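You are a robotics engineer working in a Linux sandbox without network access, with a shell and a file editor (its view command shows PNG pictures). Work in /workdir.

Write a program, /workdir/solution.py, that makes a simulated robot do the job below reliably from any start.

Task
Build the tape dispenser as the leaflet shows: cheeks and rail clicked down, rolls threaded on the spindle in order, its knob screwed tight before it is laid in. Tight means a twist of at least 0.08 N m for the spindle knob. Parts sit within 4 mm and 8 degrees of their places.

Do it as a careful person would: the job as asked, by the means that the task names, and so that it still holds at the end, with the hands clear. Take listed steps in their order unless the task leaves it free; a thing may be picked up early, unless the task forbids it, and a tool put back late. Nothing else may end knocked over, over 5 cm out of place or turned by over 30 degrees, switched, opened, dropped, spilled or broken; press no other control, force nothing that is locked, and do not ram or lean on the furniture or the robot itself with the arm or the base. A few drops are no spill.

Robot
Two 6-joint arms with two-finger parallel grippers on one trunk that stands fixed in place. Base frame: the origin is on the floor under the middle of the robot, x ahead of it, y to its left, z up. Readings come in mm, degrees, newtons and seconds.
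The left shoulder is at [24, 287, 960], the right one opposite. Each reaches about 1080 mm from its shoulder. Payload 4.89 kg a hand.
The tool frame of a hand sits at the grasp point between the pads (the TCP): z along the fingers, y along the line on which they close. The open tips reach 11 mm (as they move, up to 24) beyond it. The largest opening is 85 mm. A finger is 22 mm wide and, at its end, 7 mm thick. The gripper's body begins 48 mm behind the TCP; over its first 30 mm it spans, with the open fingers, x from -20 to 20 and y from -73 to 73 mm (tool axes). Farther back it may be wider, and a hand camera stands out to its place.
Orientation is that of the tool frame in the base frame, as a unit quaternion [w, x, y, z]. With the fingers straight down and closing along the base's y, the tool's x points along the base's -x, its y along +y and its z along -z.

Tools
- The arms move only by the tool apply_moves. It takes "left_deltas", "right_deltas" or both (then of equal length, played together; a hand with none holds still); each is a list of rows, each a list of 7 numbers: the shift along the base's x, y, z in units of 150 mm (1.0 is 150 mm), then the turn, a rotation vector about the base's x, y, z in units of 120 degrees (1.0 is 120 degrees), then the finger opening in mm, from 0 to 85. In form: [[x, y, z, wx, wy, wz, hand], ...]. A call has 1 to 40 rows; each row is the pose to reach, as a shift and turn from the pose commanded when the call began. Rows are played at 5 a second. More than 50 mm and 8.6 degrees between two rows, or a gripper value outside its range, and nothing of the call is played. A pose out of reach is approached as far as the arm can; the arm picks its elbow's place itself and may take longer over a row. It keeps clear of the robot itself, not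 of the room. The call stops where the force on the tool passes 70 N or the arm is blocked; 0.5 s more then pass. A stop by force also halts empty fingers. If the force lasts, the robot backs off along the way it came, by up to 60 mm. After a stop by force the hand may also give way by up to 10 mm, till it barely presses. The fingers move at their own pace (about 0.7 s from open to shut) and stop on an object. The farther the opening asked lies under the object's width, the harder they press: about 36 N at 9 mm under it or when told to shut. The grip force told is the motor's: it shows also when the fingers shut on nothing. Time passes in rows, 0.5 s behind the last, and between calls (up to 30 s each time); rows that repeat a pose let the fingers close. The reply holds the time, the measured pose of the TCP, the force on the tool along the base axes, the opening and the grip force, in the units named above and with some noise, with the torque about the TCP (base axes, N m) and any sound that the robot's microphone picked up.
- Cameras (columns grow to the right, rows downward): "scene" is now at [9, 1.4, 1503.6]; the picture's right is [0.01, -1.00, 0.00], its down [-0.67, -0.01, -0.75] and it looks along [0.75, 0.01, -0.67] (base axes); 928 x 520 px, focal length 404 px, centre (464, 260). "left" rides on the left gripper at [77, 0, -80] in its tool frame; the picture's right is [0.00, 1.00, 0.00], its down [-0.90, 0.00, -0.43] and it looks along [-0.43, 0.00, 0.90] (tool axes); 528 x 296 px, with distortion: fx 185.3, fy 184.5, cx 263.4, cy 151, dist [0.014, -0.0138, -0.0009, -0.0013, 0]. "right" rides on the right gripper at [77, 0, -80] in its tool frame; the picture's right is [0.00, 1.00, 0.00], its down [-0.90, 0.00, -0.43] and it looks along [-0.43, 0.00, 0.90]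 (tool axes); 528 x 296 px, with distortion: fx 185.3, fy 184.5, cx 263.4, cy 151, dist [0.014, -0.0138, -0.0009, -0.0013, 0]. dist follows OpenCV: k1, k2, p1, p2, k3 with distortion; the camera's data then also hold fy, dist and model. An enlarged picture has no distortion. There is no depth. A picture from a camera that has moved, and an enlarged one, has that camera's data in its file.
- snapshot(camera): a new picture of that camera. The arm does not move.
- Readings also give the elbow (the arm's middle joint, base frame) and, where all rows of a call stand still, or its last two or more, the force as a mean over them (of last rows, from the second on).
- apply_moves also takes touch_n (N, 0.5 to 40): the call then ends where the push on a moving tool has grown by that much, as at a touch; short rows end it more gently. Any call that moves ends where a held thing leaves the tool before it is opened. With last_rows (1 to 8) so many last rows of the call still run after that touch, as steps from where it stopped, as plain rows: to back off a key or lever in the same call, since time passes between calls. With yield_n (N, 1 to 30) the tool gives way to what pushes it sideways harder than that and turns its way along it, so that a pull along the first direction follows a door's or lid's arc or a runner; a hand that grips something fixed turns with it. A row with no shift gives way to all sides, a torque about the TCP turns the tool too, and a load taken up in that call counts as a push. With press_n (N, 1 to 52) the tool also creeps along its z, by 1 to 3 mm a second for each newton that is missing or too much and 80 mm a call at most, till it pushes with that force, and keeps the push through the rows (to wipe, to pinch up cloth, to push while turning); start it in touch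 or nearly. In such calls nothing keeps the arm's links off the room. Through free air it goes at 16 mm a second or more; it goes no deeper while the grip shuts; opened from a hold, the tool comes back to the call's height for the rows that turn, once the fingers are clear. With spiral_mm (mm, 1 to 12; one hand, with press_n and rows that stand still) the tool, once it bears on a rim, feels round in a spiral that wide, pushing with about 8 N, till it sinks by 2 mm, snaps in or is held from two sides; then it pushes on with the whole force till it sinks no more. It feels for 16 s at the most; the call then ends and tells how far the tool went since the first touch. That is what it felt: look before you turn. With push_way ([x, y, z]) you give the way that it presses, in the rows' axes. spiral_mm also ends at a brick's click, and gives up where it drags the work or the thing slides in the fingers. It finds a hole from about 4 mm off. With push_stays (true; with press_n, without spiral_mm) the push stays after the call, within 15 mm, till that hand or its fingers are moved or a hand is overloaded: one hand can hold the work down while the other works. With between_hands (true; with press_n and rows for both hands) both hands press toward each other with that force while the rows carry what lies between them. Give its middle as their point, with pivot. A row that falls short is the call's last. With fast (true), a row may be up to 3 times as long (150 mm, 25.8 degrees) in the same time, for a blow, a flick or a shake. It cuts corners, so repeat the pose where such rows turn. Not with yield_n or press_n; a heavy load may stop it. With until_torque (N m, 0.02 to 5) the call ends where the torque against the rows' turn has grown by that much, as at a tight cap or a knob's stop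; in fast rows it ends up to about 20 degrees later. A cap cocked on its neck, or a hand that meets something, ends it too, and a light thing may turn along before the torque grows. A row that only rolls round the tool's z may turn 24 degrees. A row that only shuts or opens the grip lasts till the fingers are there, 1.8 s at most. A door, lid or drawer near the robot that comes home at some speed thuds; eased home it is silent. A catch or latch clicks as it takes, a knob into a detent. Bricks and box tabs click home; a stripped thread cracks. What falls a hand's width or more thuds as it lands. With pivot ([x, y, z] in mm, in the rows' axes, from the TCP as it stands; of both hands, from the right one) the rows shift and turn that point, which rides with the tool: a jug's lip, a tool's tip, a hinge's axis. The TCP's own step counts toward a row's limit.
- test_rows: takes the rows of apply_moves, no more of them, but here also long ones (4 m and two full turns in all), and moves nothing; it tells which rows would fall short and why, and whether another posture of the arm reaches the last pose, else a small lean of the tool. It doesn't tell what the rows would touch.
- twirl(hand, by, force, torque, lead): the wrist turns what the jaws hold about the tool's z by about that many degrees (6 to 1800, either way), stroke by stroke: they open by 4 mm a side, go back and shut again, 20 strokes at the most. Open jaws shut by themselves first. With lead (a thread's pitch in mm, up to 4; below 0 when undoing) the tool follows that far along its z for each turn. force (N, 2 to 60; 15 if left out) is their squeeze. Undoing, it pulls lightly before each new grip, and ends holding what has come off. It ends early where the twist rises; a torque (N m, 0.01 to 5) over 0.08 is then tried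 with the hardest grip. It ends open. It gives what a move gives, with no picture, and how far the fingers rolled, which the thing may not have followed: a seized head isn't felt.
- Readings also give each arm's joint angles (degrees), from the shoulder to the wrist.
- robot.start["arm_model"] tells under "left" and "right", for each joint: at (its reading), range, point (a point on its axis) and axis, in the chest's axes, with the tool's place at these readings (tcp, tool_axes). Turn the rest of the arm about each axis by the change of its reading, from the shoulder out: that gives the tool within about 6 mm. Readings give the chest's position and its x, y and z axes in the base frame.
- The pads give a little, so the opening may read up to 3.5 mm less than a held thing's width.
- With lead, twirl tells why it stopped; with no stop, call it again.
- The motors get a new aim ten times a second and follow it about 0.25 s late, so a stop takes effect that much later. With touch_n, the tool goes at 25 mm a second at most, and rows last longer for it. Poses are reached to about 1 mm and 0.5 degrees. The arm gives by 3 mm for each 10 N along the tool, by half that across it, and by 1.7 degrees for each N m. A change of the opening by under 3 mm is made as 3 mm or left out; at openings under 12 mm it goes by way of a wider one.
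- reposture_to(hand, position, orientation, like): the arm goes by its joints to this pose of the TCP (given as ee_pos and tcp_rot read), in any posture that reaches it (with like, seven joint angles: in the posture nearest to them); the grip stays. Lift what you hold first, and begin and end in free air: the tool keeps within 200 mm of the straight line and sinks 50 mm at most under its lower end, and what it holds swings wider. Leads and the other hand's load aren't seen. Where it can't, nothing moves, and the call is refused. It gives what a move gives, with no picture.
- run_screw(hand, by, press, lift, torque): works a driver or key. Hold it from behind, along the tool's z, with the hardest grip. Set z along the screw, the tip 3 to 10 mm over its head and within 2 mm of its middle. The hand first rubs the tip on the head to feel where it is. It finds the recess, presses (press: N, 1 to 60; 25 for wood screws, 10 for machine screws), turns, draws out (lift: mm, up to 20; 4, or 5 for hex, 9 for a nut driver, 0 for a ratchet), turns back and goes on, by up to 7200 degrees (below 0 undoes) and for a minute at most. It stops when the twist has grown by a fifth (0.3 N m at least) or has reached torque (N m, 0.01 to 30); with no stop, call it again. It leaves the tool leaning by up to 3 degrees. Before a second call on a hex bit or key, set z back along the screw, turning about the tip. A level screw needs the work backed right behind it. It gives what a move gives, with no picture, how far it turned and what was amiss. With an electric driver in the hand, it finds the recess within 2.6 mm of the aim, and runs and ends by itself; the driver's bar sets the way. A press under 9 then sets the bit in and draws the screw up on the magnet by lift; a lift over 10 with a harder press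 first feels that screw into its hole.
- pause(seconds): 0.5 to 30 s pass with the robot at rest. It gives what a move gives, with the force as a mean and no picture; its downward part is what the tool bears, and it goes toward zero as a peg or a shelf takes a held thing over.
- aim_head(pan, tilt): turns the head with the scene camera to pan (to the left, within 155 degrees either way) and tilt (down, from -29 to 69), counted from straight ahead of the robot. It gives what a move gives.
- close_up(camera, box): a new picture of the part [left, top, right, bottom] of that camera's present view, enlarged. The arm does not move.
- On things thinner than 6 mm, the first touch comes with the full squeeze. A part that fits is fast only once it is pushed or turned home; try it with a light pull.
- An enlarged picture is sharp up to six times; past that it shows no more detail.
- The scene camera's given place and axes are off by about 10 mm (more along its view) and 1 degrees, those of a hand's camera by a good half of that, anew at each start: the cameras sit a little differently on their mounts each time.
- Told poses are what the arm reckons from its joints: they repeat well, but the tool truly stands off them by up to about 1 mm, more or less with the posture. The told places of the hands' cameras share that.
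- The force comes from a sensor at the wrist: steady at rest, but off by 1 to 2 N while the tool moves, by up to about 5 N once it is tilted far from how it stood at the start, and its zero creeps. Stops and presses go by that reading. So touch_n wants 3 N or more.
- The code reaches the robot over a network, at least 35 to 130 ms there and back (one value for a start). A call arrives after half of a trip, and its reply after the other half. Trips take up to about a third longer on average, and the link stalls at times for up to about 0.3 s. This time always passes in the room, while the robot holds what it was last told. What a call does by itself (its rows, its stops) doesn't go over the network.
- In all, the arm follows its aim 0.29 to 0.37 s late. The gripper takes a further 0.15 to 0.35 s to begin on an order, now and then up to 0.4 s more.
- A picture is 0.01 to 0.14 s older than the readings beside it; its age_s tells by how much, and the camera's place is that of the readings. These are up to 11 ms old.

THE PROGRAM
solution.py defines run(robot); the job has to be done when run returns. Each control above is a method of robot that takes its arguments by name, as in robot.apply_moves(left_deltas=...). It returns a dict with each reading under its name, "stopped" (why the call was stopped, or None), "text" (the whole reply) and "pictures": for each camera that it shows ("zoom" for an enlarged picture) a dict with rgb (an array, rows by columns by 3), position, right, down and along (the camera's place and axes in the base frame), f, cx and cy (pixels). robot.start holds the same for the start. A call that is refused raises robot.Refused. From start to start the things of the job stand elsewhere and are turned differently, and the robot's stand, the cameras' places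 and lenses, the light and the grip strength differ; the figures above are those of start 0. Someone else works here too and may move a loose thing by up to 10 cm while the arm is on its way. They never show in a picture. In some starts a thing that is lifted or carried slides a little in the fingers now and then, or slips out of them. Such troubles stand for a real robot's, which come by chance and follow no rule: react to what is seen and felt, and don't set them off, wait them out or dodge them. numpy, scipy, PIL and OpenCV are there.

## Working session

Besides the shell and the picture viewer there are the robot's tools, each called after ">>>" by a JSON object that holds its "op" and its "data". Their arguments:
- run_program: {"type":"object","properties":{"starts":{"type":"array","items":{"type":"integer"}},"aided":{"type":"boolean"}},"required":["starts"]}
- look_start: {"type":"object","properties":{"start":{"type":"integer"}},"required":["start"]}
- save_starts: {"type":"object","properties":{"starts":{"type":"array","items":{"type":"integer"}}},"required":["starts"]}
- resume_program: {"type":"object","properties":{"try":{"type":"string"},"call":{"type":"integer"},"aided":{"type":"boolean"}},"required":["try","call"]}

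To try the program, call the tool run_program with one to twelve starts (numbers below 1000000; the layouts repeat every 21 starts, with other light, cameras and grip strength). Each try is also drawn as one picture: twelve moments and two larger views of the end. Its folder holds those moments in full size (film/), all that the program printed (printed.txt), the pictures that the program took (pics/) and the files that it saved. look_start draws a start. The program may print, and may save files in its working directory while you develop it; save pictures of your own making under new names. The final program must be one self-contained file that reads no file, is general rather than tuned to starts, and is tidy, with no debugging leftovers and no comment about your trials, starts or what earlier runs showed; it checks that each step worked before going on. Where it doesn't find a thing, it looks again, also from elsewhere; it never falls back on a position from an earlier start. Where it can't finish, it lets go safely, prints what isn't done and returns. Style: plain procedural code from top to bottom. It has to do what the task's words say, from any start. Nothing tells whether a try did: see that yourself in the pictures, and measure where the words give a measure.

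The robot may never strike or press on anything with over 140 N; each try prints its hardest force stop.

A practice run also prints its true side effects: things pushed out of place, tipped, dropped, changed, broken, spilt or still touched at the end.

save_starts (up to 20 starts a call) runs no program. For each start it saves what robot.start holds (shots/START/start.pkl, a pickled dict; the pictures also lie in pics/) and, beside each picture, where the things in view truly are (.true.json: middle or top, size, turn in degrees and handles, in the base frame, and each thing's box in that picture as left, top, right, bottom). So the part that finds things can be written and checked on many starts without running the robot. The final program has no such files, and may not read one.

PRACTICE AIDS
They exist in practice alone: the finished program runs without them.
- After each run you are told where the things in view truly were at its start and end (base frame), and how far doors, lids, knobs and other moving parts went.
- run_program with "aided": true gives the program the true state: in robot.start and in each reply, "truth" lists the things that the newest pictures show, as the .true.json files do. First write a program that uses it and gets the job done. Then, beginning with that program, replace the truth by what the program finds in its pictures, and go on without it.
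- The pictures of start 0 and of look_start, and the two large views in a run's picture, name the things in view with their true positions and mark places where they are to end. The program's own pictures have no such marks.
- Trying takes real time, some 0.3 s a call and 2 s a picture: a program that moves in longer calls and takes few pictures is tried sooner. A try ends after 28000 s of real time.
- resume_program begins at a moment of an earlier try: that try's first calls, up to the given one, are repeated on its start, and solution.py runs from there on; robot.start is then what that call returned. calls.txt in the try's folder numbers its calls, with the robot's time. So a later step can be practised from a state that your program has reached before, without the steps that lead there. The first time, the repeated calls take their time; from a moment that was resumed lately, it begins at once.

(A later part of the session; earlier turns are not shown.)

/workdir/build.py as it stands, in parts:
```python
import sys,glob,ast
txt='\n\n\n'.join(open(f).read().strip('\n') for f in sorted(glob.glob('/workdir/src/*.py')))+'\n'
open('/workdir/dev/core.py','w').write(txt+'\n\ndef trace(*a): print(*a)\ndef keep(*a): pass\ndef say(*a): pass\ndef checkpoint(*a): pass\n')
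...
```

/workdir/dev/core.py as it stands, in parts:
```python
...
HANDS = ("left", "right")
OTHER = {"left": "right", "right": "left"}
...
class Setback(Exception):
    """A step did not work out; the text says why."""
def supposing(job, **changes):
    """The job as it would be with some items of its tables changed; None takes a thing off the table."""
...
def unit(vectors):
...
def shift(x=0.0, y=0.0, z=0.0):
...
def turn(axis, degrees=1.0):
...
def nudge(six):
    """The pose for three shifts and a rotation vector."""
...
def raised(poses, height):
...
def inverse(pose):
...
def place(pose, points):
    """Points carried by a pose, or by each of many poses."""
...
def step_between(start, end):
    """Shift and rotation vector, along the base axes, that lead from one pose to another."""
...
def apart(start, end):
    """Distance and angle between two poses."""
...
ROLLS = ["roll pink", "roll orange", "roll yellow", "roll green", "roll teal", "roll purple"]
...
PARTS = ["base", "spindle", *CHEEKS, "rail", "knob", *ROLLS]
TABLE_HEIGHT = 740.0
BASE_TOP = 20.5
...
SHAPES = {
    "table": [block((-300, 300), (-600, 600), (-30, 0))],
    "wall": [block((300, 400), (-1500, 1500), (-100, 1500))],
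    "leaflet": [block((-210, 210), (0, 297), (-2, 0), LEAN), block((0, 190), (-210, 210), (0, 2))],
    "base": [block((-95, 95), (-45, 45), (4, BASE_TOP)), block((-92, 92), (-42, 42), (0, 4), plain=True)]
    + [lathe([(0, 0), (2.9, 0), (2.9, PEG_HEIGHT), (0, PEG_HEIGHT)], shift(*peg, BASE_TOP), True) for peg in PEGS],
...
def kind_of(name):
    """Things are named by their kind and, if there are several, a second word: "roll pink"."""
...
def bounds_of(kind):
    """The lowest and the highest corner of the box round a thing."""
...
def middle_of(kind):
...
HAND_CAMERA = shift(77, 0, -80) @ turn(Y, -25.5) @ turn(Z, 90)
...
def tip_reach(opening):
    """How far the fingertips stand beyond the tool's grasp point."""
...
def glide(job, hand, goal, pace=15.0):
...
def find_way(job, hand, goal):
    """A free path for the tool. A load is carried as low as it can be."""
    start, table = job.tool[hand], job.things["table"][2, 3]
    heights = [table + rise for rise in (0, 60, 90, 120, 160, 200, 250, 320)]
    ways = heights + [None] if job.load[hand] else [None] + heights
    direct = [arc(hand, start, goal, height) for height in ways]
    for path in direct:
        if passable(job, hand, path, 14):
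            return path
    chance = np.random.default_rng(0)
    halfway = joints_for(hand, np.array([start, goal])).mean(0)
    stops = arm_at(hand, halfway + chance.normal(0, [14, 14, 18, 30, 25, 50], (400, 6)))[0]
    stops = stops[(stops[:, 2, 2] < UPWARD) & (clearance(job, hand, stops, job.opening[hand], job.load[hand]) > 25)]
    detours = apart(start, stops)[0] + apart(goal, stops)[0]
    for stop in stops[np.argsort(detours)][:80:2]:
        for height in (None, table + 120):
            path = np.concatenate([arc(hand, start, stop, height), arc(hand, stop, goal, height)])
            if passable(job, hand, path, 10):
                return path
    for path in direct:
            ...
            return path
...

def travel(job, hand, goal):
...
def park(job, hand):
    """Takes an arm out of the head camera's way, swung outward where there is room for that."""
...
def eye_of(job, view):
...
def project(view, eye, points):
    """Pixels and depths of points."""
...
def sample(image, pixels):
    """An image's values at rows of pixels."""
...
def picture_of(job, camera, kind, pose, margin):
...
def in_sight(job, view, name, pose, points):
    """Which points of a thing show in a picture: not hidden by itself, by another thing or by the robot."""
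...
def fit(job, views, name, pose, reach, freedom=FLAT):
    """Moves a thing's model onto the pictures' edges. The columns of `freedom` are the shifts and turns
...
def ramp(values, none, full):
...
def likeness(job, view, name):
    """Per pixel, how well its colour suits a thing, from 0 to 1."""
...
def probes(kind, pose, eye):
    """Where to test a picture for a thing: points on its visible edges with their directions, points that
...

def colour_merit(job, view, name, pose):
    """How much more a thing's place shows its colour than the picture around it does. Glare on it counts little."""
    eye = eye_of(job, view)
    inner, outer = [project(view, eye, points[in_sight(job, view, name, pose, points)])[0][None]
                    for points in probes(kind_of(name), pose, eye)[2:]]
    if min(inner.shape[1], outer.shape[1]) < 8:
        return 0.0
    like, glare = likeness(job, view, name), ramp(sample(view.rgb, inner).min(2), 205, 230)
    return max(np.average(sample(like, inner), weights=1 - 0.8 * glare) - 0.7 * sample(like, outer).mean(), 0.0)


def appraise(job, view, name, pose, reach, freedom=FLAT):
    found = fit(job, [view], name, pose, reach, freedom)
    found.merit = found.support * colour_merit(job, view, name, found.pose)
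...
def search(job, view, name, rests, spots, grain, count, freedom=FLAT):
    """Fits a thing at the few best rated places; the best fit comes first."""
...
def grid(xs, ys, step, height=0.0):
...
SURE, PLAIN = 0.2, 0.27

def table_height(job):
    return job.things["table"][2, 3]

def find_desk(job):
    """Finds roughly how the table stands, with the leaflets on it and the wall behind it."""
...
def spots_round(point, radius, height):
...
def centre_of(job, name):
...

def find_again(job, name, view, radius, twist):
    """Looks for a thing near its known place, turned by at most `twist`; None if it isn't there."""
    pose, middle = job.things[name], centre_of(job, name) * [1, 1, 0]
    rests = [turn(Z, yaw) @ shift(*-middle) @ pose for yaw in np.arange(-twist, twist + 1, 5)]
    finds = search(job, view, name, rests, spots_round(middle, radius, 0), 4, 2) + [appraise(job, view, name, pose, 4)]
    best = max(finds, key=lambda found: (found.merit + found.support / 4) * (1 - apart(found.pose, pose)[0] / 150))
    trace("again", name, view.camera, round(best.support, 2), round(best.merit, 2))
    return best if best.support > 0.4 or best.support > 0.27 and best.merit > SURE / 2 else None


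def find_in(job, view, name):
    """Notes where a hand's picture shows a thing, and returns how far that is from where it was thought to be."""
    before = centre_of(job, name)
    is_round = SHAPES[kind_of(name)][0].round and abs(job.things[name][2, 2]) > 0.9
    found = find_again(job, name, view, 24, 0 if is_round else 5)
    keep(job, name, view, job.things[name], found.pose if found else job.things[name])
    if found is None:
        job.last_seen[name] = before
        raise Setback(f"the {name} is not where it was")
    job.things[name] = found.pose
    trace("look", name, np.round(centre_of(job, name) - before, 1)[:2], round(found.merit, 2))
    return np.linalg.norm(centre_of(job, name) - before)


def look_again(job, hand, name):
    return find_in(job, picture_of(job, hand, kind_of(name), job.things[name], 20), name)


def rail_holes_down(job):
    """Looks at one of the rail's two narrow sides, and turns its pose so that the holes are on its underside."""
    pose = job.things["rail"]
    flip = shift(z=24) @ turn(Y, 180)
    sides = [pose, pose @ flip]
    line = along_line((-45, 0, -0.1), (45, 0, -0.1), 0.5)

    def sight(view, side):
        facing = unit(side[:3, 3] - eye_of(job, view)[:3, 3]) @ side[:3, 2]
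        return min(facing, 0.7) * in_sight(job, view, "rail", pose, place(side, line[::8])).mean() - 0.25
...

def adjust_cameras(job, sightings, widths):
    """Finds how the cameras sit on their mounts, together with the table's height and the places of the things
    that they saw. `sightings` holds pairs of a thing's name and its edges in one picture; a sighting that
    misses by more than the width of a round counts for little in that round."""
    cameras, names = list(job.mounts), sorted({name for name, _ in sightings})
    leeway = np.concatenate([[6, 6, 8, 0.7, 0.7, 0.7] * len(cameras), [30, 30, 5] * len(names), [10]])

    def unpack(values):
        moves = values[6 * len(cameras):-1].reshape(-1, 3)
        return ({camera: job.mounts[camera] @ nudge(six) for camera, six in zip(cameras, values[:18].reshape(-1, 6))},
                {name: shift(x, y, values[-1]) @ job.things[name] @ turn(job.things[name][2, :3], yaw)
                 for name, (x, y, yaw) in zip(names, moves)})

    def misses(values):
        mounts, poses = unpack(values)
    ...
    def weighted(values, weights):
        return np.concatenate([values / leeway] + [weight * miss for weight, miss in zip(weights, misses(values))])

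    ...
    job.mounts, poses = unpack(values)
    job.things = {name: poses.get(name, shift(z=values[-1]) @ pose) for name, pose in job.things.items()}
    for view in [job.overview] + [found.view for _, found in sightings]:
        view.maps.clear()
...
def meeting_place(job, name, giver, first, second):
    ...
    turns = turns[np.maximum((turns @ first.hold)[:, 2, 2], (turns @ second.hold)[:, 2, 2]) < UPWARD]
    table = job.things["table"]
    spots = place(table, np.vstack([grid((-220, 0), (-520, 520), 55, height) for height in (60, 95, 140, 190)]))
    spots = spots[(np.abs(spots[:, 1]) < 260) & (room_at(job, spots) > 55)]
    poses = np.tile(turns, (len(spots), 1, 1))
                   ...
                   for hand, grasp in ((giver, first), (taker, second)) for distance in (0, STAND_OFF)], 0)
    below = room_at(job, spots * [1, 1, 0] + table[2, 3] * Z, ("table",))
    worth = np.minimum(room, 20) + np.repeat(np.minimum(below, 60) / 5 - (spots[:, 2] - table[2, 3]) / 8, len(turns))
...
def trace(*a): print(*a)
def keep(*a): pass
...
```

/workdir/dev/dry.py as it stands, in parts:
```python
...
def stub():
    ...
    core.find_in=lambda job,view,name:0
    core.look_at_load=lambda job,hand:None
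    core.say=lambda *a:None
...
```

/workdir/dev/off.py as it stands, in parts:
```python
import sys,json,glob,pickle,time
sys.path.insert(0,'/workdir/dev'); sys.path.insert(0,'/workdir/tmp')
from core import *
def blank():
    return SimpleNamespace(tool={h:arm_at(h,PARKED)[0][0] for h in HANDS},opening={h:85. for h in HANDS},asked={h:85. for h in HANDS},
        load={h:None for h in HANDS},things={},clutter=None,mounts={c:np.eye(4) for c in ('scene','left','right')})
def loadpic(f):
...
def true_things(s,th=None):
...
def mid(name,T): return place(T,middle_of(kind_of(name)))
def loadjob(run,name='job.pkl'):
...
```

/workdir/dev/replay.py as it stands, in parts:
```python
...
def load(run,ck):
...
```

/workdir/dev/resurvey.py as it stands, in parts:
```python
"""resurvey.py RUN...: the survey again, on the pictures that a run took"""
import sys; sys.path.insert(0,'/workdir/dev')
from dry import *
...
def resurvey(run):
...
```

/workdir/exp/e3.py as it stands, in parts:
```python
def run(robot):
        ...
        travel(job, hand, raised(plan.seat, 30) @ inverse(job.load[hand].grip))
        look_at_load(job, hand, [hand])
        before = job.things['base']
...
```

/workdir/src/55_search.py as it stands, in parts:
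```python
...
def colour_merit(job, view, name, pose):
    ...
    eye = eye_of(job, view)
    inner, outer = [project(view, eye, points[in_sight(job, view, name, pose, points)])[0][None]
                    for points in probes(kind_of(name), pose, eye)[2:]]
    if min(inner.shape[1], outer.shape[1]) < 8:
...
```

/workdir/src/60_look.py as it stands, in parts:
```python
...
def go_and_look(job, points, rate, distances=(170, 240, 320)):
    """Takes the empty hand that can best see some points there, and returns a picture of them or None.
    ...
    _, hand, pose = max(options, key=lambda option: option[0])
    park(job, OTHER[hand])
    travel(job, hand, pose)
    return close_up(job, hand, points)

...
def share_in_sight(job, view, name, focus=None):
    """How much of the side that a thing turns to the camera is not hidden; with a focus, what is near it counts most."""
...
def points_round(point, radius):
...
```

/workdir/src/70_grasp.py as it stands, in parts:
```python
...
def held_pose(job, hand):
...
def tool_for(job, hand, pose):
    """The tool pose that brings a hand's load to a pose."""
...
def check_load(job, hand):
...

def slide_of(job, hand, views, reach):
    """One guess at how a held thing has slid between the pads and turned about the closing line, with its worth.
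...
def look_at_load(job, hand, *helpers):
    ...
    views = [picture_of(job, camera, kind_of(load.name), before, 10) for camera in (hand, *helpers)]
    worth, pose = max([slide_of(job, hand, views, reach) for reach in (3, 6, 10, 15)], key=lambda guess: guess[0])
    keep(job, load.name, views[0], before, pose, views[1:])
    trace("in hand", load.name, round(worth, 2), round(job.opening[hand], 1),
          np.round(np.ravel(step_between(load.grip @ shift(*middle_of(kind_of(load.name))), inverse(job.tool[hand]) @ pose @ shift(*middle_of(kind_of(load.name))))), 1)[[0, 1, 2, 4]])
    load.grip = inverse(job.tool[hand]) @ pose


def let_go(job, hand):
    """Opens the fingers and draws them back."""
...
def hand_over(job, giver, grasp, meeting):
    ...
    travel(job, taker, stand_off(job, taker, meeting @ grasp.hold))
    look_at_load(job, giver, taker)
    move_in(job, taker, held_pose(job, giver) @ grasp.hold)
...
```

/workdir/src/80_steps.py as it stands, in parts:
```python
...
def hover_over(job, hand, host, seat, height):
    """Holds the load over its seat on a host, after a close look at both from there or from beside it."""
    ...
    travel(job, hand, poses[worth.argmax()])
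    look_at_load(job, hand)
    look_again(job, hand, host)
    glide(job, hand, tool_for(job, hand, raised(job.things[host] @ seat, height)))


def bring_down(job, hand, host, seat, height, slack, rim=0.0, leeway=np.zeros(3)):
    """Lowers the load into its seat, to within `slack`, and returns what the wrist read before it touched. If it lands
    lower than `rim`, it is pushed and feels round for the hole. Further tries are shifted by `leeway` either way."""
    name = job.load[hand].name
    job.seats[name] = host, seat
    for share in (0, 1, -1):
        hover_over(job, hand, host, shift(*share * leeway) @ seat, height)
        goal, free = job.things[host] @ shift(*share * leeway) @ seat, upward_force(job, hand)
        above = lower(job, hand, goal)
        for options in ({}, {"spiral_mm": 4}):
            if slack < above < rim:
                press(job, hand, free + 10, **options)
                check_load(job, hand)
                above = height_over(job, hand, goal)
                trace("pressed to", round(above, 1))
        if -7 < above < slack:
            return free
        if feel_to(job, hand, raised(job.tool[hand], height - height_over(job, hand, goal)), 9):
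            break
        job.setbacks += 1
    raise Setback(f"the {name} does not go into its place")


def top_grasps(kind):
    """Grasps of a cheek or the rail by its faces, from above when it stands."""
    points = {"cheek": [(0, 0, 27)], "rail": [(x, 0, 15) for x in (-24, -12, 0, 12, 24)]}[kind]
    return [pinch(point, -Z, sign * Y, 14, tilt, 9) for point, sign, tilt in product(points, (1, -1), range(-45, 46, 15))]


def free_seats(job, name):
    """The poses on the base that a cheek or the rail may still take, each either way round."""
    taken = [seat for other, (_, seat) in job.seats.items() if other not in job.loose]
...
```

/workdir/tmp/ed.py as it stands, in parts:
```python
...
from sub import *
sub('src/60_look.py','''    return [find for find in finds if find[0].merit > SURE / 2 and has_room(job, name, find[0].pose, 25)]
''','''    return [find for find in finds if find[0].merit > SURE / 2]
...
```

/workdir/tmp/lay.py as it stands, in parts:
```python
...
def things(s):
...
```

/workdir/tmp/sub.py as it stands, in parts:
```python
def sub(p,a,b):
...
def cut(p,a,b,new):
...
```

```bash
cd /workdir; cat > tmp/b10.py <<'E'
import sys; sys.path.insert(0,'/workdir/dev')
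from resurvey import *
import inspect,re
core.trace=lambda *a: None
np.set_printoptions(suppress=True,precision=1,linewidth=200)
src=inspect.getsource(core.adjust_cameras)
class Done(Exception): pass
for run in sys.argv[1:]:
    s=int(run.split('start')[1]); tr=true_things(s); calls=[]
    orig=core.adjust_cameras
    def spy(job,sightings,widths):
        calls.append((dict(job.things),dict(job.mounts),sightings,job)); orig(job,sightings,widths)
        if len(calls)==2: raise Done
    core.adjust_cameras=spy
    try: resurvey(run)
    except Done: pass
    core.adjust_cameras=orig
    th,mo,si,job=calls[1]
    for sig in (10,0.3,0.1,0.03):
        ns=dict(vars(core)); exec(src.replace('[10]',f'[{sig}]').replace('values / leeway]','(values + np.eye(len(values))[-1] * (table_height(job) - 740)) / leeway]'),ns)
        job.things,job.mounts=dict(th),dict(mo); ns['adjust_cameras'](job,si,(1.5,.7,.4))
        err=[min(np.linalg.norm((mid(n,job.things[n])-mid(m,T))[:2]) for m,T in tr.items() if kind_of(m)==kind_of(n)) for n in PARTS if n in job.things]
        print(run,sig,'z %.1f'%table_height(job),'err %.2f'%np.sqrt(np.mean(np.square(err))),[np.concatenate(step_between(np.eye(4),job.mounts[h])) for h in HANDS],flush=True)
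E
(OMP_NUM_THREADS=1 python tmp/b10.py 032_start0 032_start12 031_start4 > tmp/o1 &  OMP_NUM_THREADS=1 python tmp/b10.py 032_start1 032_start2 031_start8 >tmp/o2; wait); cat tmp/o1 tmp/o2; python - <<'E'
import pickle
print({pickle.load(open(f'/workdir/survey/{s}/truth.pkl','rb'))[0]['foot_top_z'][0] for s in range(20)})
E
```

```text
032_start0 10 z 739.6 err 1.39 [array([-3.5,  2.2, -2.5, -0. ,  0.8, -0.5]), array([ 3.6, -2.2,  1.6, -0.1,  0.7,  0.1])]
032_start0 0.3 z 739.7 err 1.37 [array([-3.5,  2.3, -2.5, -0. ,  0.8, -0.5]), array([ 3.6, -2.2,  1.6, -0.1,  0.7,  0.1])]
032_start0 0.1 z 739.9 err 1.32 [array([-3.5,  2.3, -2.6, -0. ,  0.8, -0.5]), array([ 3.6, -2.2,  1.5, -0.1,  0.7,  0.1])]
032_start0 0.03 z 740.0 err 1.29 [array([-3.5,  2.3, -2.6,  0. ,  0.7, -0.5]), array([ 3.6, -2.2,  1.5, -0.1,  0.7,  0.2])]
032_start12 10 z 738.2 err 1.41 [array([-4.2,  8. ,  5.8, -0.4, -0. ,  0.2]), array([ 4.2,  2.9, -7.5,  0.2,  0.1,  0.3])]
032_start12 0.3 z 738.2 err 1.39 [array([-4.2,  8. ,  5.8, -0.4, -0. ,  0.2]), array([ 4.1,  2.9, -7.5,  0.2,  0.1,  0.3])]
032_start12 0.1 z 738.4 err 1.36 [array([-4.2,  8. ,  5.7, -0.4, -0. ,  0.2]), array([ 4.1,  3. , -7.5,  0.2,  0.1,  0.3])]
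032_start12 0.03 z 738.8 err 1.32 [array([-4.2,  8.1,  5.5, -0.4, -0. ,  0.2]), array([ 4. ,  3. , -7.5,  0.2,  0.2,  0.2])]
031_start4 10 z 737.6 err 2.02 [array([-10.5,  -5.5,  -5.4,  -0.3,  -0.1,   0.1]), array([-2.8, -3.5, -4.7, -0.5, -0.4,  0.1])]
031_start4 0.3 z 737.7 err 1.96 [array([-10.5,  -5.4,  -5.5,  -0.3,  -0.1,   0.1]), array([-2.8, -3.4, -4.7, -0.5, -0.4,  0.1])]
031_start4 0.1 z 738.0 err 1.87 [array([-10.5,  -5.4,  -5.7,  -0.3,  -0. ,   0. ]), array([-2.9, -3.1, -4.6, -0.4, -0.4,  0. ])]
031_start4 0.03 z 738.9 err 1.69 [array([-10.6,  -5. ,  -6.6,  -0.3,   0. ,  -0.1]), array([-3.1, -2. , -4.5, -0.3, -0.3, -0. ])]
032_start1 10 z 739.4 err 2.19 [array([ -1.8,   1.9, -11.2,   0.3,   0.5,  -0.1]), array([-2.8, -3.6, -5.3, -0. ,  0.4, -0.8])]
032_start1 0.3 z 739.5 err 2.16 [array([ -1.7,   2. , -11.2,   0.3,   0.5,  -0.1]), array([-2.8, -3.6, -5.4, -0. ,  0.4, -0.8])]
032_start1 0.1 z 739.8 err 2.09 [array([ -1.7,   2.2, -11.3,   0.4,   0.5,  -0.1]), array([-2.8, -3.5, -5.6, -0. ,  0.4, -0.8])]
032_start1 0.03 z 740.0 err 2.03 [array([ -1.6,   2.4, -11.4,   0.4,   0.5,  -0.1]), array([-2.8, -3.4, -5.8, -0. ,  0.4, -0.8])]
032_start2 10 z 739.5 err 1.06 [array([-0.1,  4.4, -0.3, -0.4, -0.4,  0.8]), array([-0.6,  7.6, -0.8, -0. , -0.2, -0.6])]
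032_start2 0.3 z 739.6 err 1.08 [array([-0.1,  4.4, -0.3, -0.4, -0.4,  0.8]), array([-0.6,  7.7, -0.8, -0. , -0.3, -0.6])]
032_start2 0.1 z 739.8 err 1.13 [array([-0.1,  4.5, -0.4, -0.4, -0.4,  0.8]), array([-0.6,  7.7, -0.8,  0. , -0.3, -0.6])]
032_start2 0.03 z 740.0 err 1.17 [array([-0. ,  4.5, -0.4, -0.4, -0.4,  0.8]), array([-0.5,  7.8, -0.9,  0. , -0.3, -0.6])]
031_start8 10 z 738.2 err 1.01 [array([  2.3,   0.7, -14.3,   0.9,   0.2,  -0.2]), array([ 5.4, -5.1,  2.2,  0. , -0.2,  0. ])]
031_start8 0.3 z 738.3 err 0.97 [array([  2.3,   0.9, -14.3,   0.9,   0.2,  -0.2]), array([ 5.5, -5.1,  2.1,  0. , -0.2,  0. ])]
031_start8 0.1 z 738.6 err 0.91 [array([  2.4,   1.1, -14.3,   0.9,   0.2,  -0.1]), array([ 5.5, -5. ,  1.9,  0.1, -0.2,  0. ])]
031_start8 0.03 z 739.4 err 0.82 [array([  2.5,   2. , -14.3,   1. ,   0.1,  -0. ]), array([ 5.7, -4.6,  1.2,  0.1, -0.2,  0.1])]
{740.0}
```

```bash
cd /workdir; cat > tmp/p1.py <<'E'
import sys,re,glob; sys.path.insert(0,'/workdir/tmp')
from sub import *
cut('src/60_look.py','def table_height(job):','def find_desk','')
for f in glob.glob('/workdir/src/*.py'):
    s=open(f).read(); open(f,'w').write(s.replace('table_height(job)','TABLE_HEIGHT'))
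sub('src/40_motion.py','''    start, table = job.tool[hand], job.things["table"][2, 3]
    heights = [table + rise for''','''    start, heights = job.tool[hand], [TABLE_HEIGHT + rise for''')
sub('src/40_motion.py','(None, table + 120)','(None, TABLE_HEIGHT + 120)')
sub('src/70_grasp.py','''    table = job.things["table"]
    spots = place(table, np.vstack([grid((-220, 0), (-520, 520), 55, height) for height in (60, 95, 140, 190)]))
''','''    spots = np.vstack([grid((-220, 0), (-520, 520), 55, height) for height in (60, 95, 140, 190)])
    spots = place(job.things["table"], spots)
''')
s=open('src/70_grasp.py').read(); open('src/70_grasp.py','w').write(s.replace('table[2, 3]','TABLE_HEIGHT'))
cut('src/60_look.py','def adjust_cameras','    def misses','''def adjust_cameras(job, sightings, widths):
    """Finds how the cameras sit on their mounts, together with the places of the things that they saw.
    `sightings` holds pairs of a thing's name and its edges in one picture; a sighting that misses by more
    than the width of a round counts for little in that round."""
    cameras, names = list(job.mounts), sorted({name for name, _ in sightings})
    leeway = np.concatenate([[6, 6, 8, 0.7, 0.7, 0.7] * len(cameras), [30, 30, 5] * len(names)])

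    def unpack(values):
        sixes, moves = values[:6 * len(cameras)].reshape(-1, 6), values[6 * len(cameras):].reshape(-1, 3)
        return ({camera: job.mounts[camera] @ nudge(six) for camera, six in zip(cameras, sixes)},
                {name: shift(x, y) @ job.things[name] @ turn(job.things[name][2, :3], yaw)
                 for name, (x, y, yaw) in zip(names, moves)})

''')
sub('src/60_look.py','''    job.things = {name: poses.get(name, shift(z=values[-1]) @ pose) for name, pose in job.things.items()}
''','''    job.things.update(poses)
''')
cut('src/55_search.py','def colour_merit','def appraise','''def colour_merit(job, view, name, pose):
    """How much more a thing's place shows its colour than the picture around it does; middling if it is hidden.
    Glare on the thing counts little."""
    eye = eye_of(job, view)
    points = probes(kind_of(name), pose, eye)[2:]
    inner, outer = [project(view, eye, some)[0][None] for some in points]
    seen, beside = [in_sight(job, view, name, pose, some) for some in points]
    like, weights = likeness(job, view, name), seen * (1 - 0.8 * ramp(sample(view.rgb, inner).min(2), 205, 230))
    own = (np.sum(weights * sample(like, inner)) + 0.7) / (weights.sum() + 2)
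    return max(own - 0.7 * np.sum(beside * sample(like, outer)) / (beside.sum() + 2), 0.0)


''')
cut('src/60_look.py','def find_again','def look_again','''def find_again(job, name, view, radius, twist):
    """Looks for a thing near its known place, turned by at most `twist`; None if it isn't there."""
    pose, middle = job.things[name], centre_of(job, name) * [1, 1, 0]
    unmoved = appraise(job, view, name, pose, 4)
    if not unmoved.sightings:
        return unmoved
    rests = [turn(Z, yaw) @ shift(*-middle) @ pose for yaw in np.arange(-twist, twist + 1, 5)]
    finds = [unmoved] + search(job, view, name, rests, spots_round(middle, radius, 0), 4, 2)
    best = max(finds, key=lambda found: (found.merit + found.support / 4)
               * (1 + 0.35 * np.exp(-(apart(found.pose, pose)[0] * 4 / max(radius, 24)) ** 2)))
    trace("again", name, view.camera, round(best.support, 2), round(best.merit, 2))
    return best if best.support > 0.4 or best.support > 0.27 and best.merit > SURE / 2 else None


def find_in(job, view, name):
    """Weighs where a picture shows a thing against where it was thought to be, and returns by how much that
    moves it. A picture tells little along its line of sight, and the less, the flatter it looks."""
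    pose, before = job.things[name], centre_of(job, name)
    is_round = SHAPES[kind_of(name)][0].round and abs(pose[2, 2]) > 0.9
    found = find_again(job, name, view, 24, 0 if is_round else 5)
    keep(job, name, view, pose, found.pose if found else pose)
    if found is None:
        job.last_seen[name] = before
        raise Setback(f"the {name} is not where it was")
    ray = unit(before - eye_of(job, view)[:3, 3])
    ways = unit([ray * [1, 1, 0], np.cross(Z, ray)])
    move = ways @ (place(found.pose, middle_of(kind_of(name))) - before)
    blur = 0.5 / np.array([max(abs(ray[2]), 0.15), 1]) ** 3
    doubt = 2 * (1 + (np.sum(move ** 2 / (2 + blur)) / 8) ** 2)
    shares = doubt / (doubt + blur)
    spin = turn(step_between(pose, found.pose)[1], shares.mean())
    job.things[name] = shift(*before + (shares * move) @ ways) @ spin @ shift(*-before) @ pose
    trace("look", name, np.round(move, 1), np.round(shares, 2), round(found.merit, 2))
    return np.linalg.norm(shares * move)


''')
E
python tmp/p1.py; python build.py exp/dump.py; grep -n "table_height" -r src exp/cont.py exp/drop.py dev/dry.py dev/off.py dev/replay.py; cat > tmp/b11.py <<'E'
import sys; sys.path.insert(0,'/workdir/dev')
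from off import *
import core
core.trace=lambda *a:None
np.set_printoptions(suppress=True,precision=1,linewidth=200)
rng=np.random.default_rng(0); n=np.linalg.norm; E=[]
for d in sys.argv[1:]:
    for f in sorted(glob.glob(f'/workdir/runs/{d}/v*.pkl')):
        e=pickle.load(open(f,'rb')).extra
        if e['by']!='find_in': continue
        j=loadjob(d,f.split('/')[-1]); e=j.extra; v=e['view']; name=e['name']; k=kind_of(name)
        m=mid(name,e['before']); el=np.degrees(np.arcsin(-unit(m-eye_of(j,v)[:3,3])[2])); res=[]
        a=rng.uniform(0,7); u=np.array([np.cos(a),np.sin(a),0])
        for r in (0,7,16):
            j.things[name]=shift(*r*u)@e['before']
            try: find_in(j,v,name); res.append(mid(name,j.things[name])-m)
            except Setback: res.append(np.full(3,99.))
        if n(res[0])>2.5 or el>35 and max(n(r-res[0]) for r in res)>2.5: print(d[2:],f[-8:-4],name,'L' if any(j.load.values()) else '','el%2.0f'%el,*[r[:2] for r in res],flush=True)
        E.append([el]+[n(r-res[0]) for r in res[1:]])
E=np.array(E); g=E[:,0]>35; print(len(E),g.sum(),np.median(E[g,1:],0),(E[g,1:]>2.5).mean(0))
E
(OMP_NUM_THREADS=1 python tmp/b11.py 032_start0 032_start12 031_start6 > tmp/o1 & OMP_NUM_THREADS=1 python tmp/b11.py 032_start1 032_start17 031_start8 > tmp/o2; wait); cat tmp/o1 tmp/o2
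```

```text
2322 lines
2_start0 0139 rail  el61 [ 0.  -0.5] [ 0.2 -0.9] [11.1 -2.9]
2_start0 0301 spindle L el73 [-6.2 15.8] [-6.2 15.8] [-6.2 15.8]
2_start0 0308 spindle L el88 [99. 99.] [99. 99.] [99. 99.]
2_start12 0102 base  el68 [0.1 1.4] [0.1 2.3] [ 0.6 16.4]
2_start12 0301 spindle L el82 [2.2 1.7] [3.1 1.9] [2.6 2. ]
2_start12 0329 base L el68 [0.2 0.5] [0.6 0.8] [99. 99.]
2_start12 0343 base L el80 [ 0.1 -0.2] [8.5 0.1] [99. 99.]
2_start1 0067 base  el63 [-0.2 -0.1] [-0.  -0.1] [14.9  1.1]
2_start1 0116 rail  el80 [ 0.2 -0.6] [ 1.4 -4.4] [ 1.1 -5.1]
2_start1 0153 roll pink  el71 [-3.9 -1.8] [-4.3 -2. ] [-4.4 -2.1]
2_start1 0264 roll purple  el 8 [4.5 1. ] [-3.4  3.4] [-3.2 12.4]
2_start1 0301 spindle L el-6 [99. 99.] [99. 99.] [99. 99.]
2_start1 0303 spindle L el-21 [99. 99.] [99. 99.] [99. 99.]Traceback (most recent call last):
  File "/workdir/tmp/b11.py", line 16, in <module>
    try: find_in(j,v,name); res.append(mid(name,j.things[name])-m)
         ~~~~~~~^^^^^^^^^^
  File "/workdir/dev/core.py", line 1070, in find_in
    found = find_again(job, name, view, 24, 0 if is_round else 5)
  File "/workdir/dev/core.py", line 1054, in find_again
    unmoved = appraise(job, view, name, pose, 4)
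  File "/workdir/dev/core.py", line 881, in appraise
    found.merit = found.support * colour_merit(job, view, name, found.pose)
                                  ~~~~~~~~~~~~^^^^^^^^^^^^^^^^^^^^^^^^^^^^^
  File "/workdir/dev/core.py", line 874, in colour_merit
    like, weights = likeness(job, view, name), seen * (1 - 0.8 * ramp(sample(view.rgb, inner).min(2), 205, 230))
                                                                      ~~~~~~^^^^^^^^^^^^^^^^^
  File "/workdir/dev/core.py", line 568, in sample
    return cv2.remap(image, pixels[..., 0], pixels[..., 1], cv2.INTER_LINEAR, borderMode=cv2.BORDER_REPLICATE)
           ~~~~~~~~~^^^^^^^^^^^^^^^^^^^^^^^^^^^^^^^^^^^^^^^^^^^^^^^^^^^^^^^^^^^^^^^^^^^^^^^^^^^^^^^^^^^^^^^^^^
cv2.error: OpenCV(4.12.0) /io/opencv/modules/imgproc/src/imgwarp.cpp:1703: error: (-215:Assertion failed) !_map1.empty() in function 'remap'

Traceback (most recent call last):
  File "/workdir/tmp/b11.py", line 16, in <module>
    try: find_in(j,v,name); res.append(mid(name,j.things[name])-m)
         ~~~~~~~^^^^^^^^^^
  File "/workdir/dev/core.py", line 1070, in find_in
    found = find_again(job, name, view, 24, 0 if is_round else 5)
  File "/workdir/dev/core.py", line 1054, in find_again
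    unmoved = appraise(job, view, name, pose, 4)
  File "/workdir/dev/core.py", line 881, in appraise
    found.merit = found.support * colour_merit(job, view, name, found.pose)
                                  ~~~~~~~~~~~~^^^^^^^^^^^^^^^^^^^^^^^^^^^^^
  File "/workdir/dev/core.py", line 874, in colour_merit
    like, weights = likeness(job, view, name), seen * (1 - 0.8 * ramp(sample(view.rgb, inner).min(2), 205, 230))
                                                                      ~~~~~~^^^^^^^^^^^^^^^^^
  File "/workdir/dev/core.py", line 568, in sample
    return cv2.remap(image, pixels[..., 0], pixels[..., 1], cv2.INTER_LINEAR, borderMode=cv2.BORDER_REPLICATE)
           ~~~~~~~~~^^^^^^^^^^^^^^^^^^^^^^^^^^^^^^^^^^^^^^^^^^^^^^^^^^^^^^^^^^^^^^^^^^^^^^^^^^^^^^^^^^^^^^^^^^
cv2.error: OpenCV(4.12.0) /io/opencv/modules/imgproc/src/imgwarp.cpp:1703: error: (-215:Assertion failed) !_map1.empty() in function 'remap'
```

```bash
cd /workdir; python tmp/f.py 3 032s1:301 032s1:303 031s4:297 031s8:342 032s12:343 032s0:300
```

```text
(no output)
```

View /workdir/tmp/m.png

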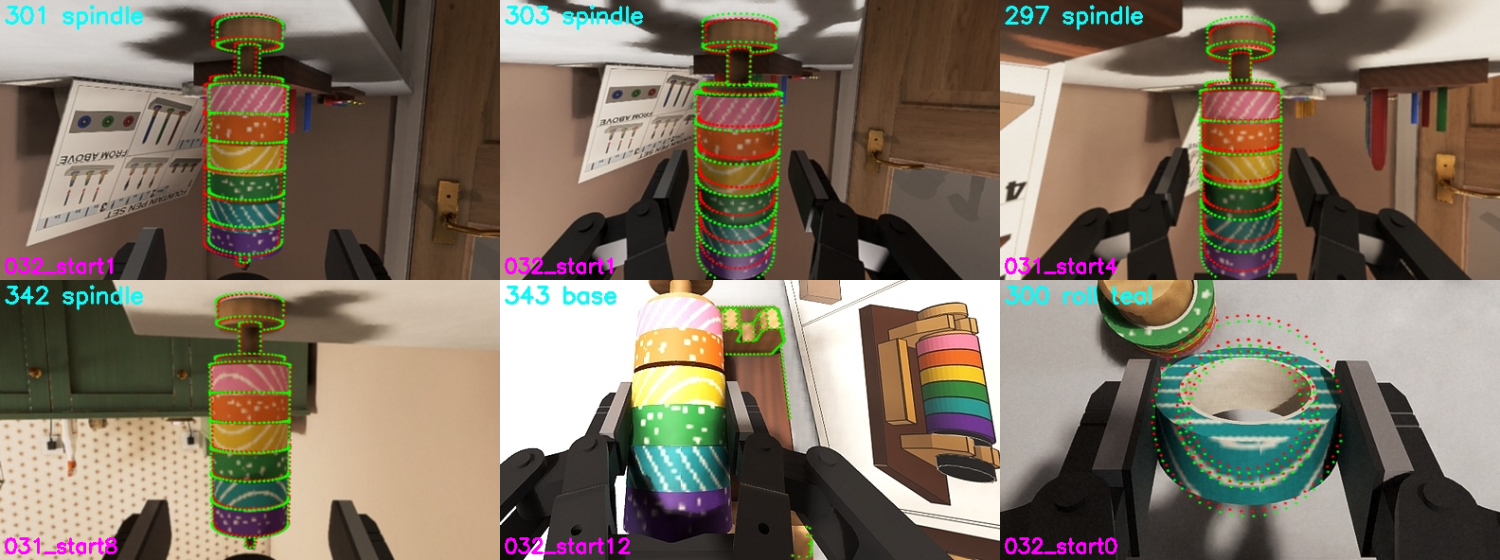

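```bash
cd /workdir; cat > tmp/p1.py <<'E'
import sys,re,glob; sys.path.insert(0,'/workdir/tmp')
from sub import *
cut('src/55_search.py','def colour_merit','def appraise','''def colour_merit(job, view, name, pose):
    """How much more a thing's place shows its colour than the picture around it does; middling if it is hidden.
    Glare on the thing counts little. The spindle is also known by the rolls that are on it."""
    eye, trial, tallies = eye_of(job, view), supposing(job, things={name: pose}), np.array([[0.7, 2.0], [0.0, 2.0]])
    rolls = {roll: pose @ job.seats[roll][1] for roll in ROLLS if name == "spindle" and roll not in job.loose}
    for piece, at in (rolls or {name: pose}).items():
        for tally, points, glare in zip(tallies, probes(kind_of(piece), at, eye)[2:], (0.8, 0.0)):
            pixels = project(view, eye, points[in_sight(trial, view, name, pose, points)])[0][None]
            if pixels.size:
                weights = 1 - glare * ramp(sample(view.rgb, pixels).min(2), 205, 230)
                tally += np.sum(weights * sample(likeness(job, view, piece), pixels)), weights.sum()
    inner, outer = tallies[:, 0] / tallies[:, 1]
    return max(inner - 0.7 * outer, 0.0)


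''')
sub('src/55_search.py','''eye, trial, tallies = eye_of(job, view), supposing(job, things={name: pose}), np''','''eye, tallies = eye_of(job, view), np''')
sub('src/55_search.py','in_sight(trial, view, name, pose, points)])[0][None]\n            if','in_sight(job, view, name, pose, points)])[0][None]\n            if')
sub('src/55_search.py','The spindle is also known by','The spindle is known by')
cut('src/70_grasp.py','def slide_of','def let_go','''def slide_of(job, hand, views, reach, swing=0):
    """One guess at how a held thing has slid between the pads and swung about the closing line, with its worth.
    What the pictures hardly show, such as a move along the line of sight, is taken to be small."""
    load, tool, pose = job.load[hand], job.tool[hand], held_pose(job, hand)
    freedom, middle = np.zeros((6, 4)), shift(*middle_of(kind_of(load.name)))
    freedom[:3, :3], freedom[3:, 3] = tool[:3, :3], tool[:3, 1]
    pads = shift(z=tip_reach(load.width) - 6)
    rough = fit(job, views, load.name, tool @ pads @ turn(Y, swing) @ inverse(pads) @ load.grip, reach, freedom)
    found = fit(job, views, load.name, rough.pose, 2, freedom)
    seen = freedom.T @ np.concatenate(step_between(pose @ middle, found.pose @ middle))
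    if not found.sightings or np.linalg.norm(seen[:3]) > 23:
        return 0.0, pose
    rates = np.vstack([edges.rates * (edges.trust / edges.scale)[:, None] for edges in found.sightings])
    shown = 30 * len(found.sightings) * rates.T @ rates / len(rates)
    x, _, z = np.radians((inverse(pads) @ load.grip @ middle)[:3, 3])
    unusual = np.array([[1, 0, 0, -z], [0, 1, 0, 0], [0, 0, 1, x], [0, 0, 0, 1]]) / 2
    slide = np.zeros(4)
    for _ in range(4):
        slide = np.linalg.solve(shown + unusual.T @ unusual * 4 / (4 + np.sum((unusual @ slide) ** 2)), shown @ seen)
    doubt = min(np.linalg.norm(unusual @ slide) / 80, 0.09) + (seen - slide) @ shown @ (seen - slide) / 100
    centre = shift(*(pose @ middle)[:3, 3])
    return found.support - doubt, centre @ nudge(freedom @ slide) @ inverse(centre) @ pose


def look_at_load(job, hand, cameras):
    """Finds how a held thing sits in the hand."""
    check_load(job, hand)
    load = job.load[hand]
    views = [picture_of(job, camera, kind_of(load.name), held_pose(job, hand), 10) for camera in cameras]
    guesses = [slide_of(job, hand, views, reach) for reach in (3, 6, 10, 15)]
    if max(worth for worth, _ in guesses) < 0.47:
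        guesses += [slide_of(job, hand, views, 7, swing) for swing in (-50, -35, -20, 20, 35, 50)]
    worth, pose = max(guesses, key=lambda guess: guess[0])
    keep(job, load.name, views[0], held_pose(job, hand), pose, views[1:])
    trace("in hand", load.name, *cameras, round(worth, 2), round(job.opening[hand], 1),
          np.round(np.ravel(step_between(load.grip @ shift(*middle_of(kind_of(load.name))), inverse(job.tool[hand]) @ pose @ shift(*middle_of(kind_of(load.name))))), 1)[[0, 1, 2, 4]])
    load.grip = inverse(job.tool[hand]) @ pose


''')
sub('src/70_grasp.py','look_at_load(job, giver, taker)','look_at_load(job, giver, [giver, taker])')
sub('src/75_arrange.py','look_at_load(job, hand)','look_at_load(job, hand, [hand])')
sub('src/80_steps.py','look_at_load(job, hand)','look_at_load(job, hand, [hand])')
sub('dev/dry.py','core.look_at_load=lambda job,hand:None','core.look_at_load=lambda *a:None')
sub('dev/off.py',"things={},clutter=None,","things={},clutter=None,loose=list(PARTS),seats={},setbacks=0,headroom=0.,girth=0.,cramped=False,")
E
python tmp/p1.py; python build.py exp/dump.py; cat > tmp/b12.py <<'E'
import sys; sys.path.insert(0,'/workdir/dev')
from off import *
np.set_printoptions(suppress=True,precision=1,linewidth=200)
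ims=[]
for f in sorted(sum([glob.glob(f'/workdir/runs/{r}/v*.pkl') for r in sys.argv[1:]],[])):
    j=pickle.load(open(f,'rb'))
    if j.extra['by']!='look_at_load': continue
    run,fn=f.split('/')[-2:]
    job=loadjob(run,fn); v=job.extra['view']; name=job.extra['name']; pose=job.extra['before']; tool=job.tool[v.camera]
    if not job.load[v.camera]: continue
    pad=tool@shift(z=tip_reach(job.opening[v.camera])-6)
    rs=[slide_of(job,v.camera,[v],reach) for reach in (3,6,10,15)]
    w0=max(r[0] for r in rs)
    if w0>.5: continue
    rs=[max(rs,key=lambda r:r[0])]+[slide_of(job,v.camera,[v],7,s) for s in (-50,-35,-20,20,35,50)]; b=max(r[0] for r in rs); out=[]
    for w,p in rs:
        d=inverse(pad)@p@inverse(pose)@pad; m,s=step_between(np.eye(4),d)
        out.append('%s%.2f(%2.0f %2.0f %3.0f)'%('*' if w==b else ' ',w,m[0],m[2],s[1]))
    print(run[2:].replace('start',''),fn[2:5],name[:9],' '.join(out),flush=True)
E
(OMP_NUM_THREADS=1 python tmp/b12.py 032_start0 032_start12 031_start6 032_start13 > tmp/o1 & OMP_NUM_THREADS=1 python tmp/b12.py 032_start1 032_start17 031_start8 031_start4 > tmp/o2; wait); cat tmp/o1 tmp/o2;  (OMP_NUM_THREADS=1 python tmp/b11.py 032_start0 032_start12 031_start6 > tmp/o1 & OMP_NUM_THREADS=1 python tmp/b11.py 032_start1 032_start17 031_start8 > tmp/o2; wait); cat tmp/o1 tmp/o2
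```

```text
2330 lines
1_6 347 spindle *0.42(-1 -2   1)  0.00( 0 -0   0)  0.27(10  8 -10)  0.16( 9  2 -15)  0.32( 2 -3   5)  0.16(-6  0  32)  0.00( 0 -0   0)
2_0 038 spindle  0.50( 1 -2   0)  0.22(-3  1 -50)  0.23(-1 -2 -38)  0.26( 8  0 -12) *0.50( 1 -2  -0)  0.18(-1 -8  12)  0.12(-5  3  26)
2_0 300 roll teal  0.41(-2 -0   0) *0.52(-1  4 -59)  0.52(-1  4 -59)  0.41(-2 -0  -1)  0.35(-1 -0   7)  0.35(-1  0   7)  0.32(-1  9  58)
2_0 307 roll teal  0.41(-0  0   0) *0.52(-0  5 -60)  0.36(-3 10 -34)  0.40(-0  0  -1)  0.35(-0  1   4)  0.34( 0  1   5)  0.28( 1  5  50)
2_0 312 roll teal  0.40(-0  0   0) *0.52( 0  5 -60)  0.52(-0  6 -59)  0.36(-1  1  -0)  0.33(-0  1   3)  0.32(-0  1   4)  0.32( 1  6  59)
2_12 172 roll pink *0.37(-0  0   0)  0.30(-3  9 -42)  0.28(-1  2  -5)  0.29(-1  2  -5)  0.31( 0  2   2)  0.28(-2  1  29)  0.25(-3  6  44)
2_12 390 spindle *0.50( 0 -0  -0)  0.16( 2 -0 -56)  0.14(-0 -1 -39)  0.10( 1 -1 -19)  0.23( 3 -1  15)  0.19( 8 -3  38)  0.20( 7  0  58)
1_8 166 rail *0.49(-0  2  -1)  0.25(12 -11 -33)  0.37( 4  3  -2)  0.49( 0  2  -1)  0.47( 1  1  -0)  0.29( 2  2   4)  0.25( 5 -3  18)
1_8 229 roll pink *0.50(-0  1  -1)  0.36( 0  6 -53)  0.36( 2  3 -30)  0.44(-0  1  -1)  0.41( 1  2  22)  0.33( 7 -0  47)  0.34( 7 -1  47)
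2_1 159 roll pink *0.31( 0 -0  -0)  0.27(-2  5 -48)  0.31(-2  2  -4)  0.31(-2  2  -4)  0.26(-3  4   5)  0.27(-4  5   7)  0.28(-4  5   9)
2_1 281 roll purp  0.50( 0  0   0)  0.31(-5  9 -31)  0.46( 0  1  -0)  0.46( 0  1  -0) *0.52( 1  0   1)  0.41(-1  3   3)  0.30(-2  5   7)
2_17 209 roll pink *0.41(-1  1   0)  0.30(-3  4  -8)  0.30(-3  3  -6)  0.30(-3  3  -6)  0.36(-2  3   4)  0.36(-2  3   4)  0.29(-3  7  20)
2_17 358 spindle  0.49(-1 -1   1)  0.24( 3  2 -49)  0.23( 4 -3 -41)  0.21( 7 -1 -19) *0.50(-1 -1   1)  0.19(-0 -3  38)  0.19(-2 -1  43)
2_start0 0139 rail  el61 [ 0.  -0.5] [ 0.2 -0.9] [11.1 -2.9]
2_start0 0301 spindle L el73 [-6.2 15.8] [-6.2 15.8] [-6.2 15.8]
2_start0 0308 spindle L el88 [99. 99.] [99. 99.] [99. 99.]
2_start12 0102 base  el68 [0.1 1.4] [0.1 2.3] [ 0.6 16.4]
2_start12 0301 spindle L el82 [2.2 1.7] [3.1 1.9] [2.6 2. ]
2_start12 0329 base L el68 [0.2 0.5] [0.6 0.8] [99. 99.]
2_start12 0343 base L el80 [ 0.1 -0.2] [8.5 0.1] [99. 99.]
2_start12 0363 spindle  el82 [ 0.9 -0.7] [ 1.5 -1. ] [ 14.7 -11.1]
2_start12 0379 spindle  el83 [ 0.3 -0.5] [99. 99.] [-2.7 17.4]
1_start6 0251 rail  el37 [ 0.8 -0.3] [ 2.9 -1.8] [ 2.  -0.9]
121 98 [0.5 0.3] [0.  0.1]
2_start1 0067 base  el63 [-0.2 -0.1] [-0.  -0.1] [14.9  1.1]
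2_start1 0116 rail  el80 [ 0.2 -0.6] [ 1.4 -4.4] [ 1.1 -5.1]
2_start1 0153 roll pink  el71 [-3.9 -1.8] [-4.3 -2. ] [-4.4 -2.1]
2_start1 0264 roll purple  el 8 [4.5 1. ] [-3.4  3.4] [-3.2 12.4]
2_start1 0333 spindle  el85 [ 0.1 -0.3] [99. 99.] [99. 99.]
1_start8 0188 rail  el81 [ 0.2 -0.1] [4.5 6.2] [ 0.3 -0.2]
1_start8 0411 knob  el51 [0.  0.4] [-0.5  0.7] [-13.2   6.9]
141 121 [0.4 0.2] [0. 0.]
```

```bash
cd /workdir; cat > tmp/p1.py <<'E'
import sys,re,glob; sys.path.insert(0,'/workdir/tmp')
from sub import *
cut('src/70_grasp.py','    guesses = [slide_of(job, hand, views, reach) for','    keep(job, load.name','''    worth, pose = max([slide_of(job, hand, views, reach) for reach in (3, 6, 10, 15)], key=lambda guess: guess[0])
    if worth < 0.47 and job.setbacks:
        guesses = [(worth, pose)] + [slide_of(job, hand, views, 7, swing) for swing in (-50, -35, -20, 20, 35, 50)]
        worth, pose = max(guesses, key=lambda guess: guess[0] + colour_merit(job, views[0], load.name, guess[1]) / 3)
''')
sub('src/70_grasp.py','"""Finds how a held thing sits in the hand."""','"""Finds how a held thing sits in the hand. After a setback it may have swung far round between the pads."""')
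sub('src/60_look.py','''    park(job, OTHER[hand])
    travel(job, hand, pose)
''','''    if not job.load[OTHER[hand]]:
        park(job, OTHER[hand])
    travel(job, hand, pose)
''')
cut('src/80_steps.py','''    glide(job, hand, tool_for(job, hand, raised(job.things[host] @ seat, height)))


def bring_down''','''        goal, free =''','''    glide(job, hand, tool_for(job, hand, raised(job.things[host] @ seat, height)))


def look_from_aside(job, hand, host):
    """The free hand looks at the load and its host together: across the spindle, if that is the load,
    or else across the line of sight of the carrying hand."""
    name, pose = job.load[hand].name, held_pose(job, hand)
    middle, trial = place(pose, middle_of(kind_of(name))), supposing(job, things={name: pose})
    unsure = pose[:3, 2] if name == "spindle" else unit((middle - (job.tool[hand] @ HAND_CAMERA)[:3, 3]) * [1, 1, 0])

    def rate(view):
        ray = middle - view.told[:3, 3]
        sight = min(share_in_sight(trial, view, name), share_in_sight(job, view, host, middle))
        return sight * (1 - (unit(ray) @ unsure) ** 2) - np.linalg.norm(ray) / 2000

    view = go_and_look(job, points_round(middle - 20 * Z, 30 + np.ptp(bounds_of(kind_of(name)), axis=0).max() / 2), rate)
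    if view:
        look_at_load(job, hand, [view.camera])
        find_in(job, view, host)
        park(job, view.camera)


def bring_down(job, hand, host, seat, height, slack, rim=0.0, leeway=np.zeros(3)):
    """Lowers the load into its seat, to within `slack`, and returns what the wrist read before it touched. If it lands
    lower than `rim`, it is pushed and feels round for the hole. Further tries are shifted by `leeway` either way."""
    name = job.load[hand].name
    job.seats[name] = host, seat
    for share in (0, 1, -1):
        aim = shift(*share * leeway) @ seat
        hover_over(job, hand, host, aim, height)
        if name == "spindle" or name != "knob" and job.setbacks:
            look_from_aside(job, hand, host)
            glide(job, hand, tool_for(job, hand, raised(job.things[host] @ aim, height)))
''')
sub('src/80_steps.py','goal, free = job.things[host] @ shift(*share * leeway) @ seat,','goal, free = job.things[host] @ aim,')
E
python tmp/p1.py; python build.py exp/dump.py; sed -n '/^def bring_down/,/^def top_grasps/p' src/80_steps.py; cat exp/e.py exp/cont.py exp/drop.py; cat dev/par.sh
```

```text
2354 lines
def bring_down(job, hand, host, seat, height, slack, rim=0.0, leeway=np.zeros(3)):
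    """Lowers the load into its seat, to within `slack`, and returns what the wrist read before it touched. If it lands
    lower than `rim`, it is pushed and feels round for the hole. Further tries are shifted by `leeway` either way."""
    name = job.load[hand].name
    job.seats[name] = host, seat
    for share in (0, 1, -1):
        aim = shift(*share * leeway) @ seat
        hover_over(job, hand, host, aim, height)
        if name == "spindle" or name != "knob" and job.setbacks:
            look_from_aside(job, hand, host)
            glide(job, hand, tool_for(job, hand, raised(job.things[host] @ aim, height)))
        goal, free = job.things[host] @ aim, upward_force(job, hand)
        above = lower(job, hand, goal)
        for options in ({}, {"spiral_mm": 4}):
            if slack < above < rim:
                press(job, hand, free + 10, **options)
                check_load(job, hand)
                above = height_over(job, hand, goal)
                trace("pressed to", round(above, 1))
        if -7 < above < slack:
            return free
        if feel_to(job, hand, raised(job.tool[hand], height - height_over(job, hand, goal)), 9):
            break
        job.setbacks += 1
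    raise Setback(f"the {name} does not go into its place")


def top_grasps(kind):


def run(robot):
    job = undump(Counting(robot), '029_start19', 'end.pkl')
    job.last_seen['rail'] = centre_of(job, 'rail')
    carry_on(job)


def carry_on(job):
    left = [s for s in STEPS[1:] if s[1] in (lay_in, draw_base) or (s[2] if len(s) > 2 else 'knob') in job.loose]
    while left and persist(job, *left[0][1:]):
        checkpoint(job, left[0][0])
        left.pop(0)
    persist(job, free_hands)
    print("Not done: " + ", ".join(title for title, *_ in left) + "." if left else "built")
    checkpoint(job, "end")


def drop_over(job, name, target, offset, height, spin=0):
    """experiment: take a part and let it fall over something"""
    pose = job.things[name]
    spot = centre_of(job, target) + offset
    goals = np.array([shift(*spot[:2], height) @ turn(Z, yaw + spin) @ shift(*-centre_of(job, name)[:2], 0) @ pose for yaw in (0, 30, -30, 90, -90, 180)])
    plan = best(plan_carry(job, name, grasps_of(job, name, pose), goals, 30, target))
    if plan is None: return print('no plan', name)
    take(job, plan.hand, name, plan.grasp)
    travel(job, plan.hand, tool_for(job, plan.hand, plan.goal))
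    job.robot.apply_moves(**{plan.hand + '_deltas': [[0, 0, 0, 0, 0, 0, 85]] * 2})
    job.asked[plan.hand] = 85.0
    free_hands(job)
    take_stock(job)
    trace('RESULT', name, name in job.things and np.round(centre_of(job, name)))
    checkpoint(job, 'dropped ' + name)


def run(robot):
    job = undump(Counting(robot), '027_start19', 'c27.pkl'); job.headroom = 0.0; job.asked = dict.fromkeys(HANDS, 85.0)
    for args in [('cheek one', 'roll green', (22, 8, 0), 40), ('rail', 'roll pink', (5, 25, 0), 40), ('roll teal', 'base', (10, 20, 0), 50), ('knob', 'roll orange', (20, 10, 0), 40),
                 ('cheek two', 'base', (-30, -35, 0), 50)]:
        try: drop_over(job, *args)
        except Exception as e: checkpoint(job, e); print(e); persist(job, free_hands)
    checkpoint(job, 'end')
#!/bin/bash
# par.sh script [args-before] : runs starts 0..19 on two cores
export OMP_NUM_THREADS=1 OPENBLAS_NUM_THREADS=1
python "$@" 0 1 2 3 4 5 6 7 8 9 > /tmp/a.txt 2>&1 &
python "$@" 10 11 12 13 14 15 16 17 18 19 > /tmp/b.txt 2>&1; wait; cat /tmp/a.txt /tmp/b.txt
```

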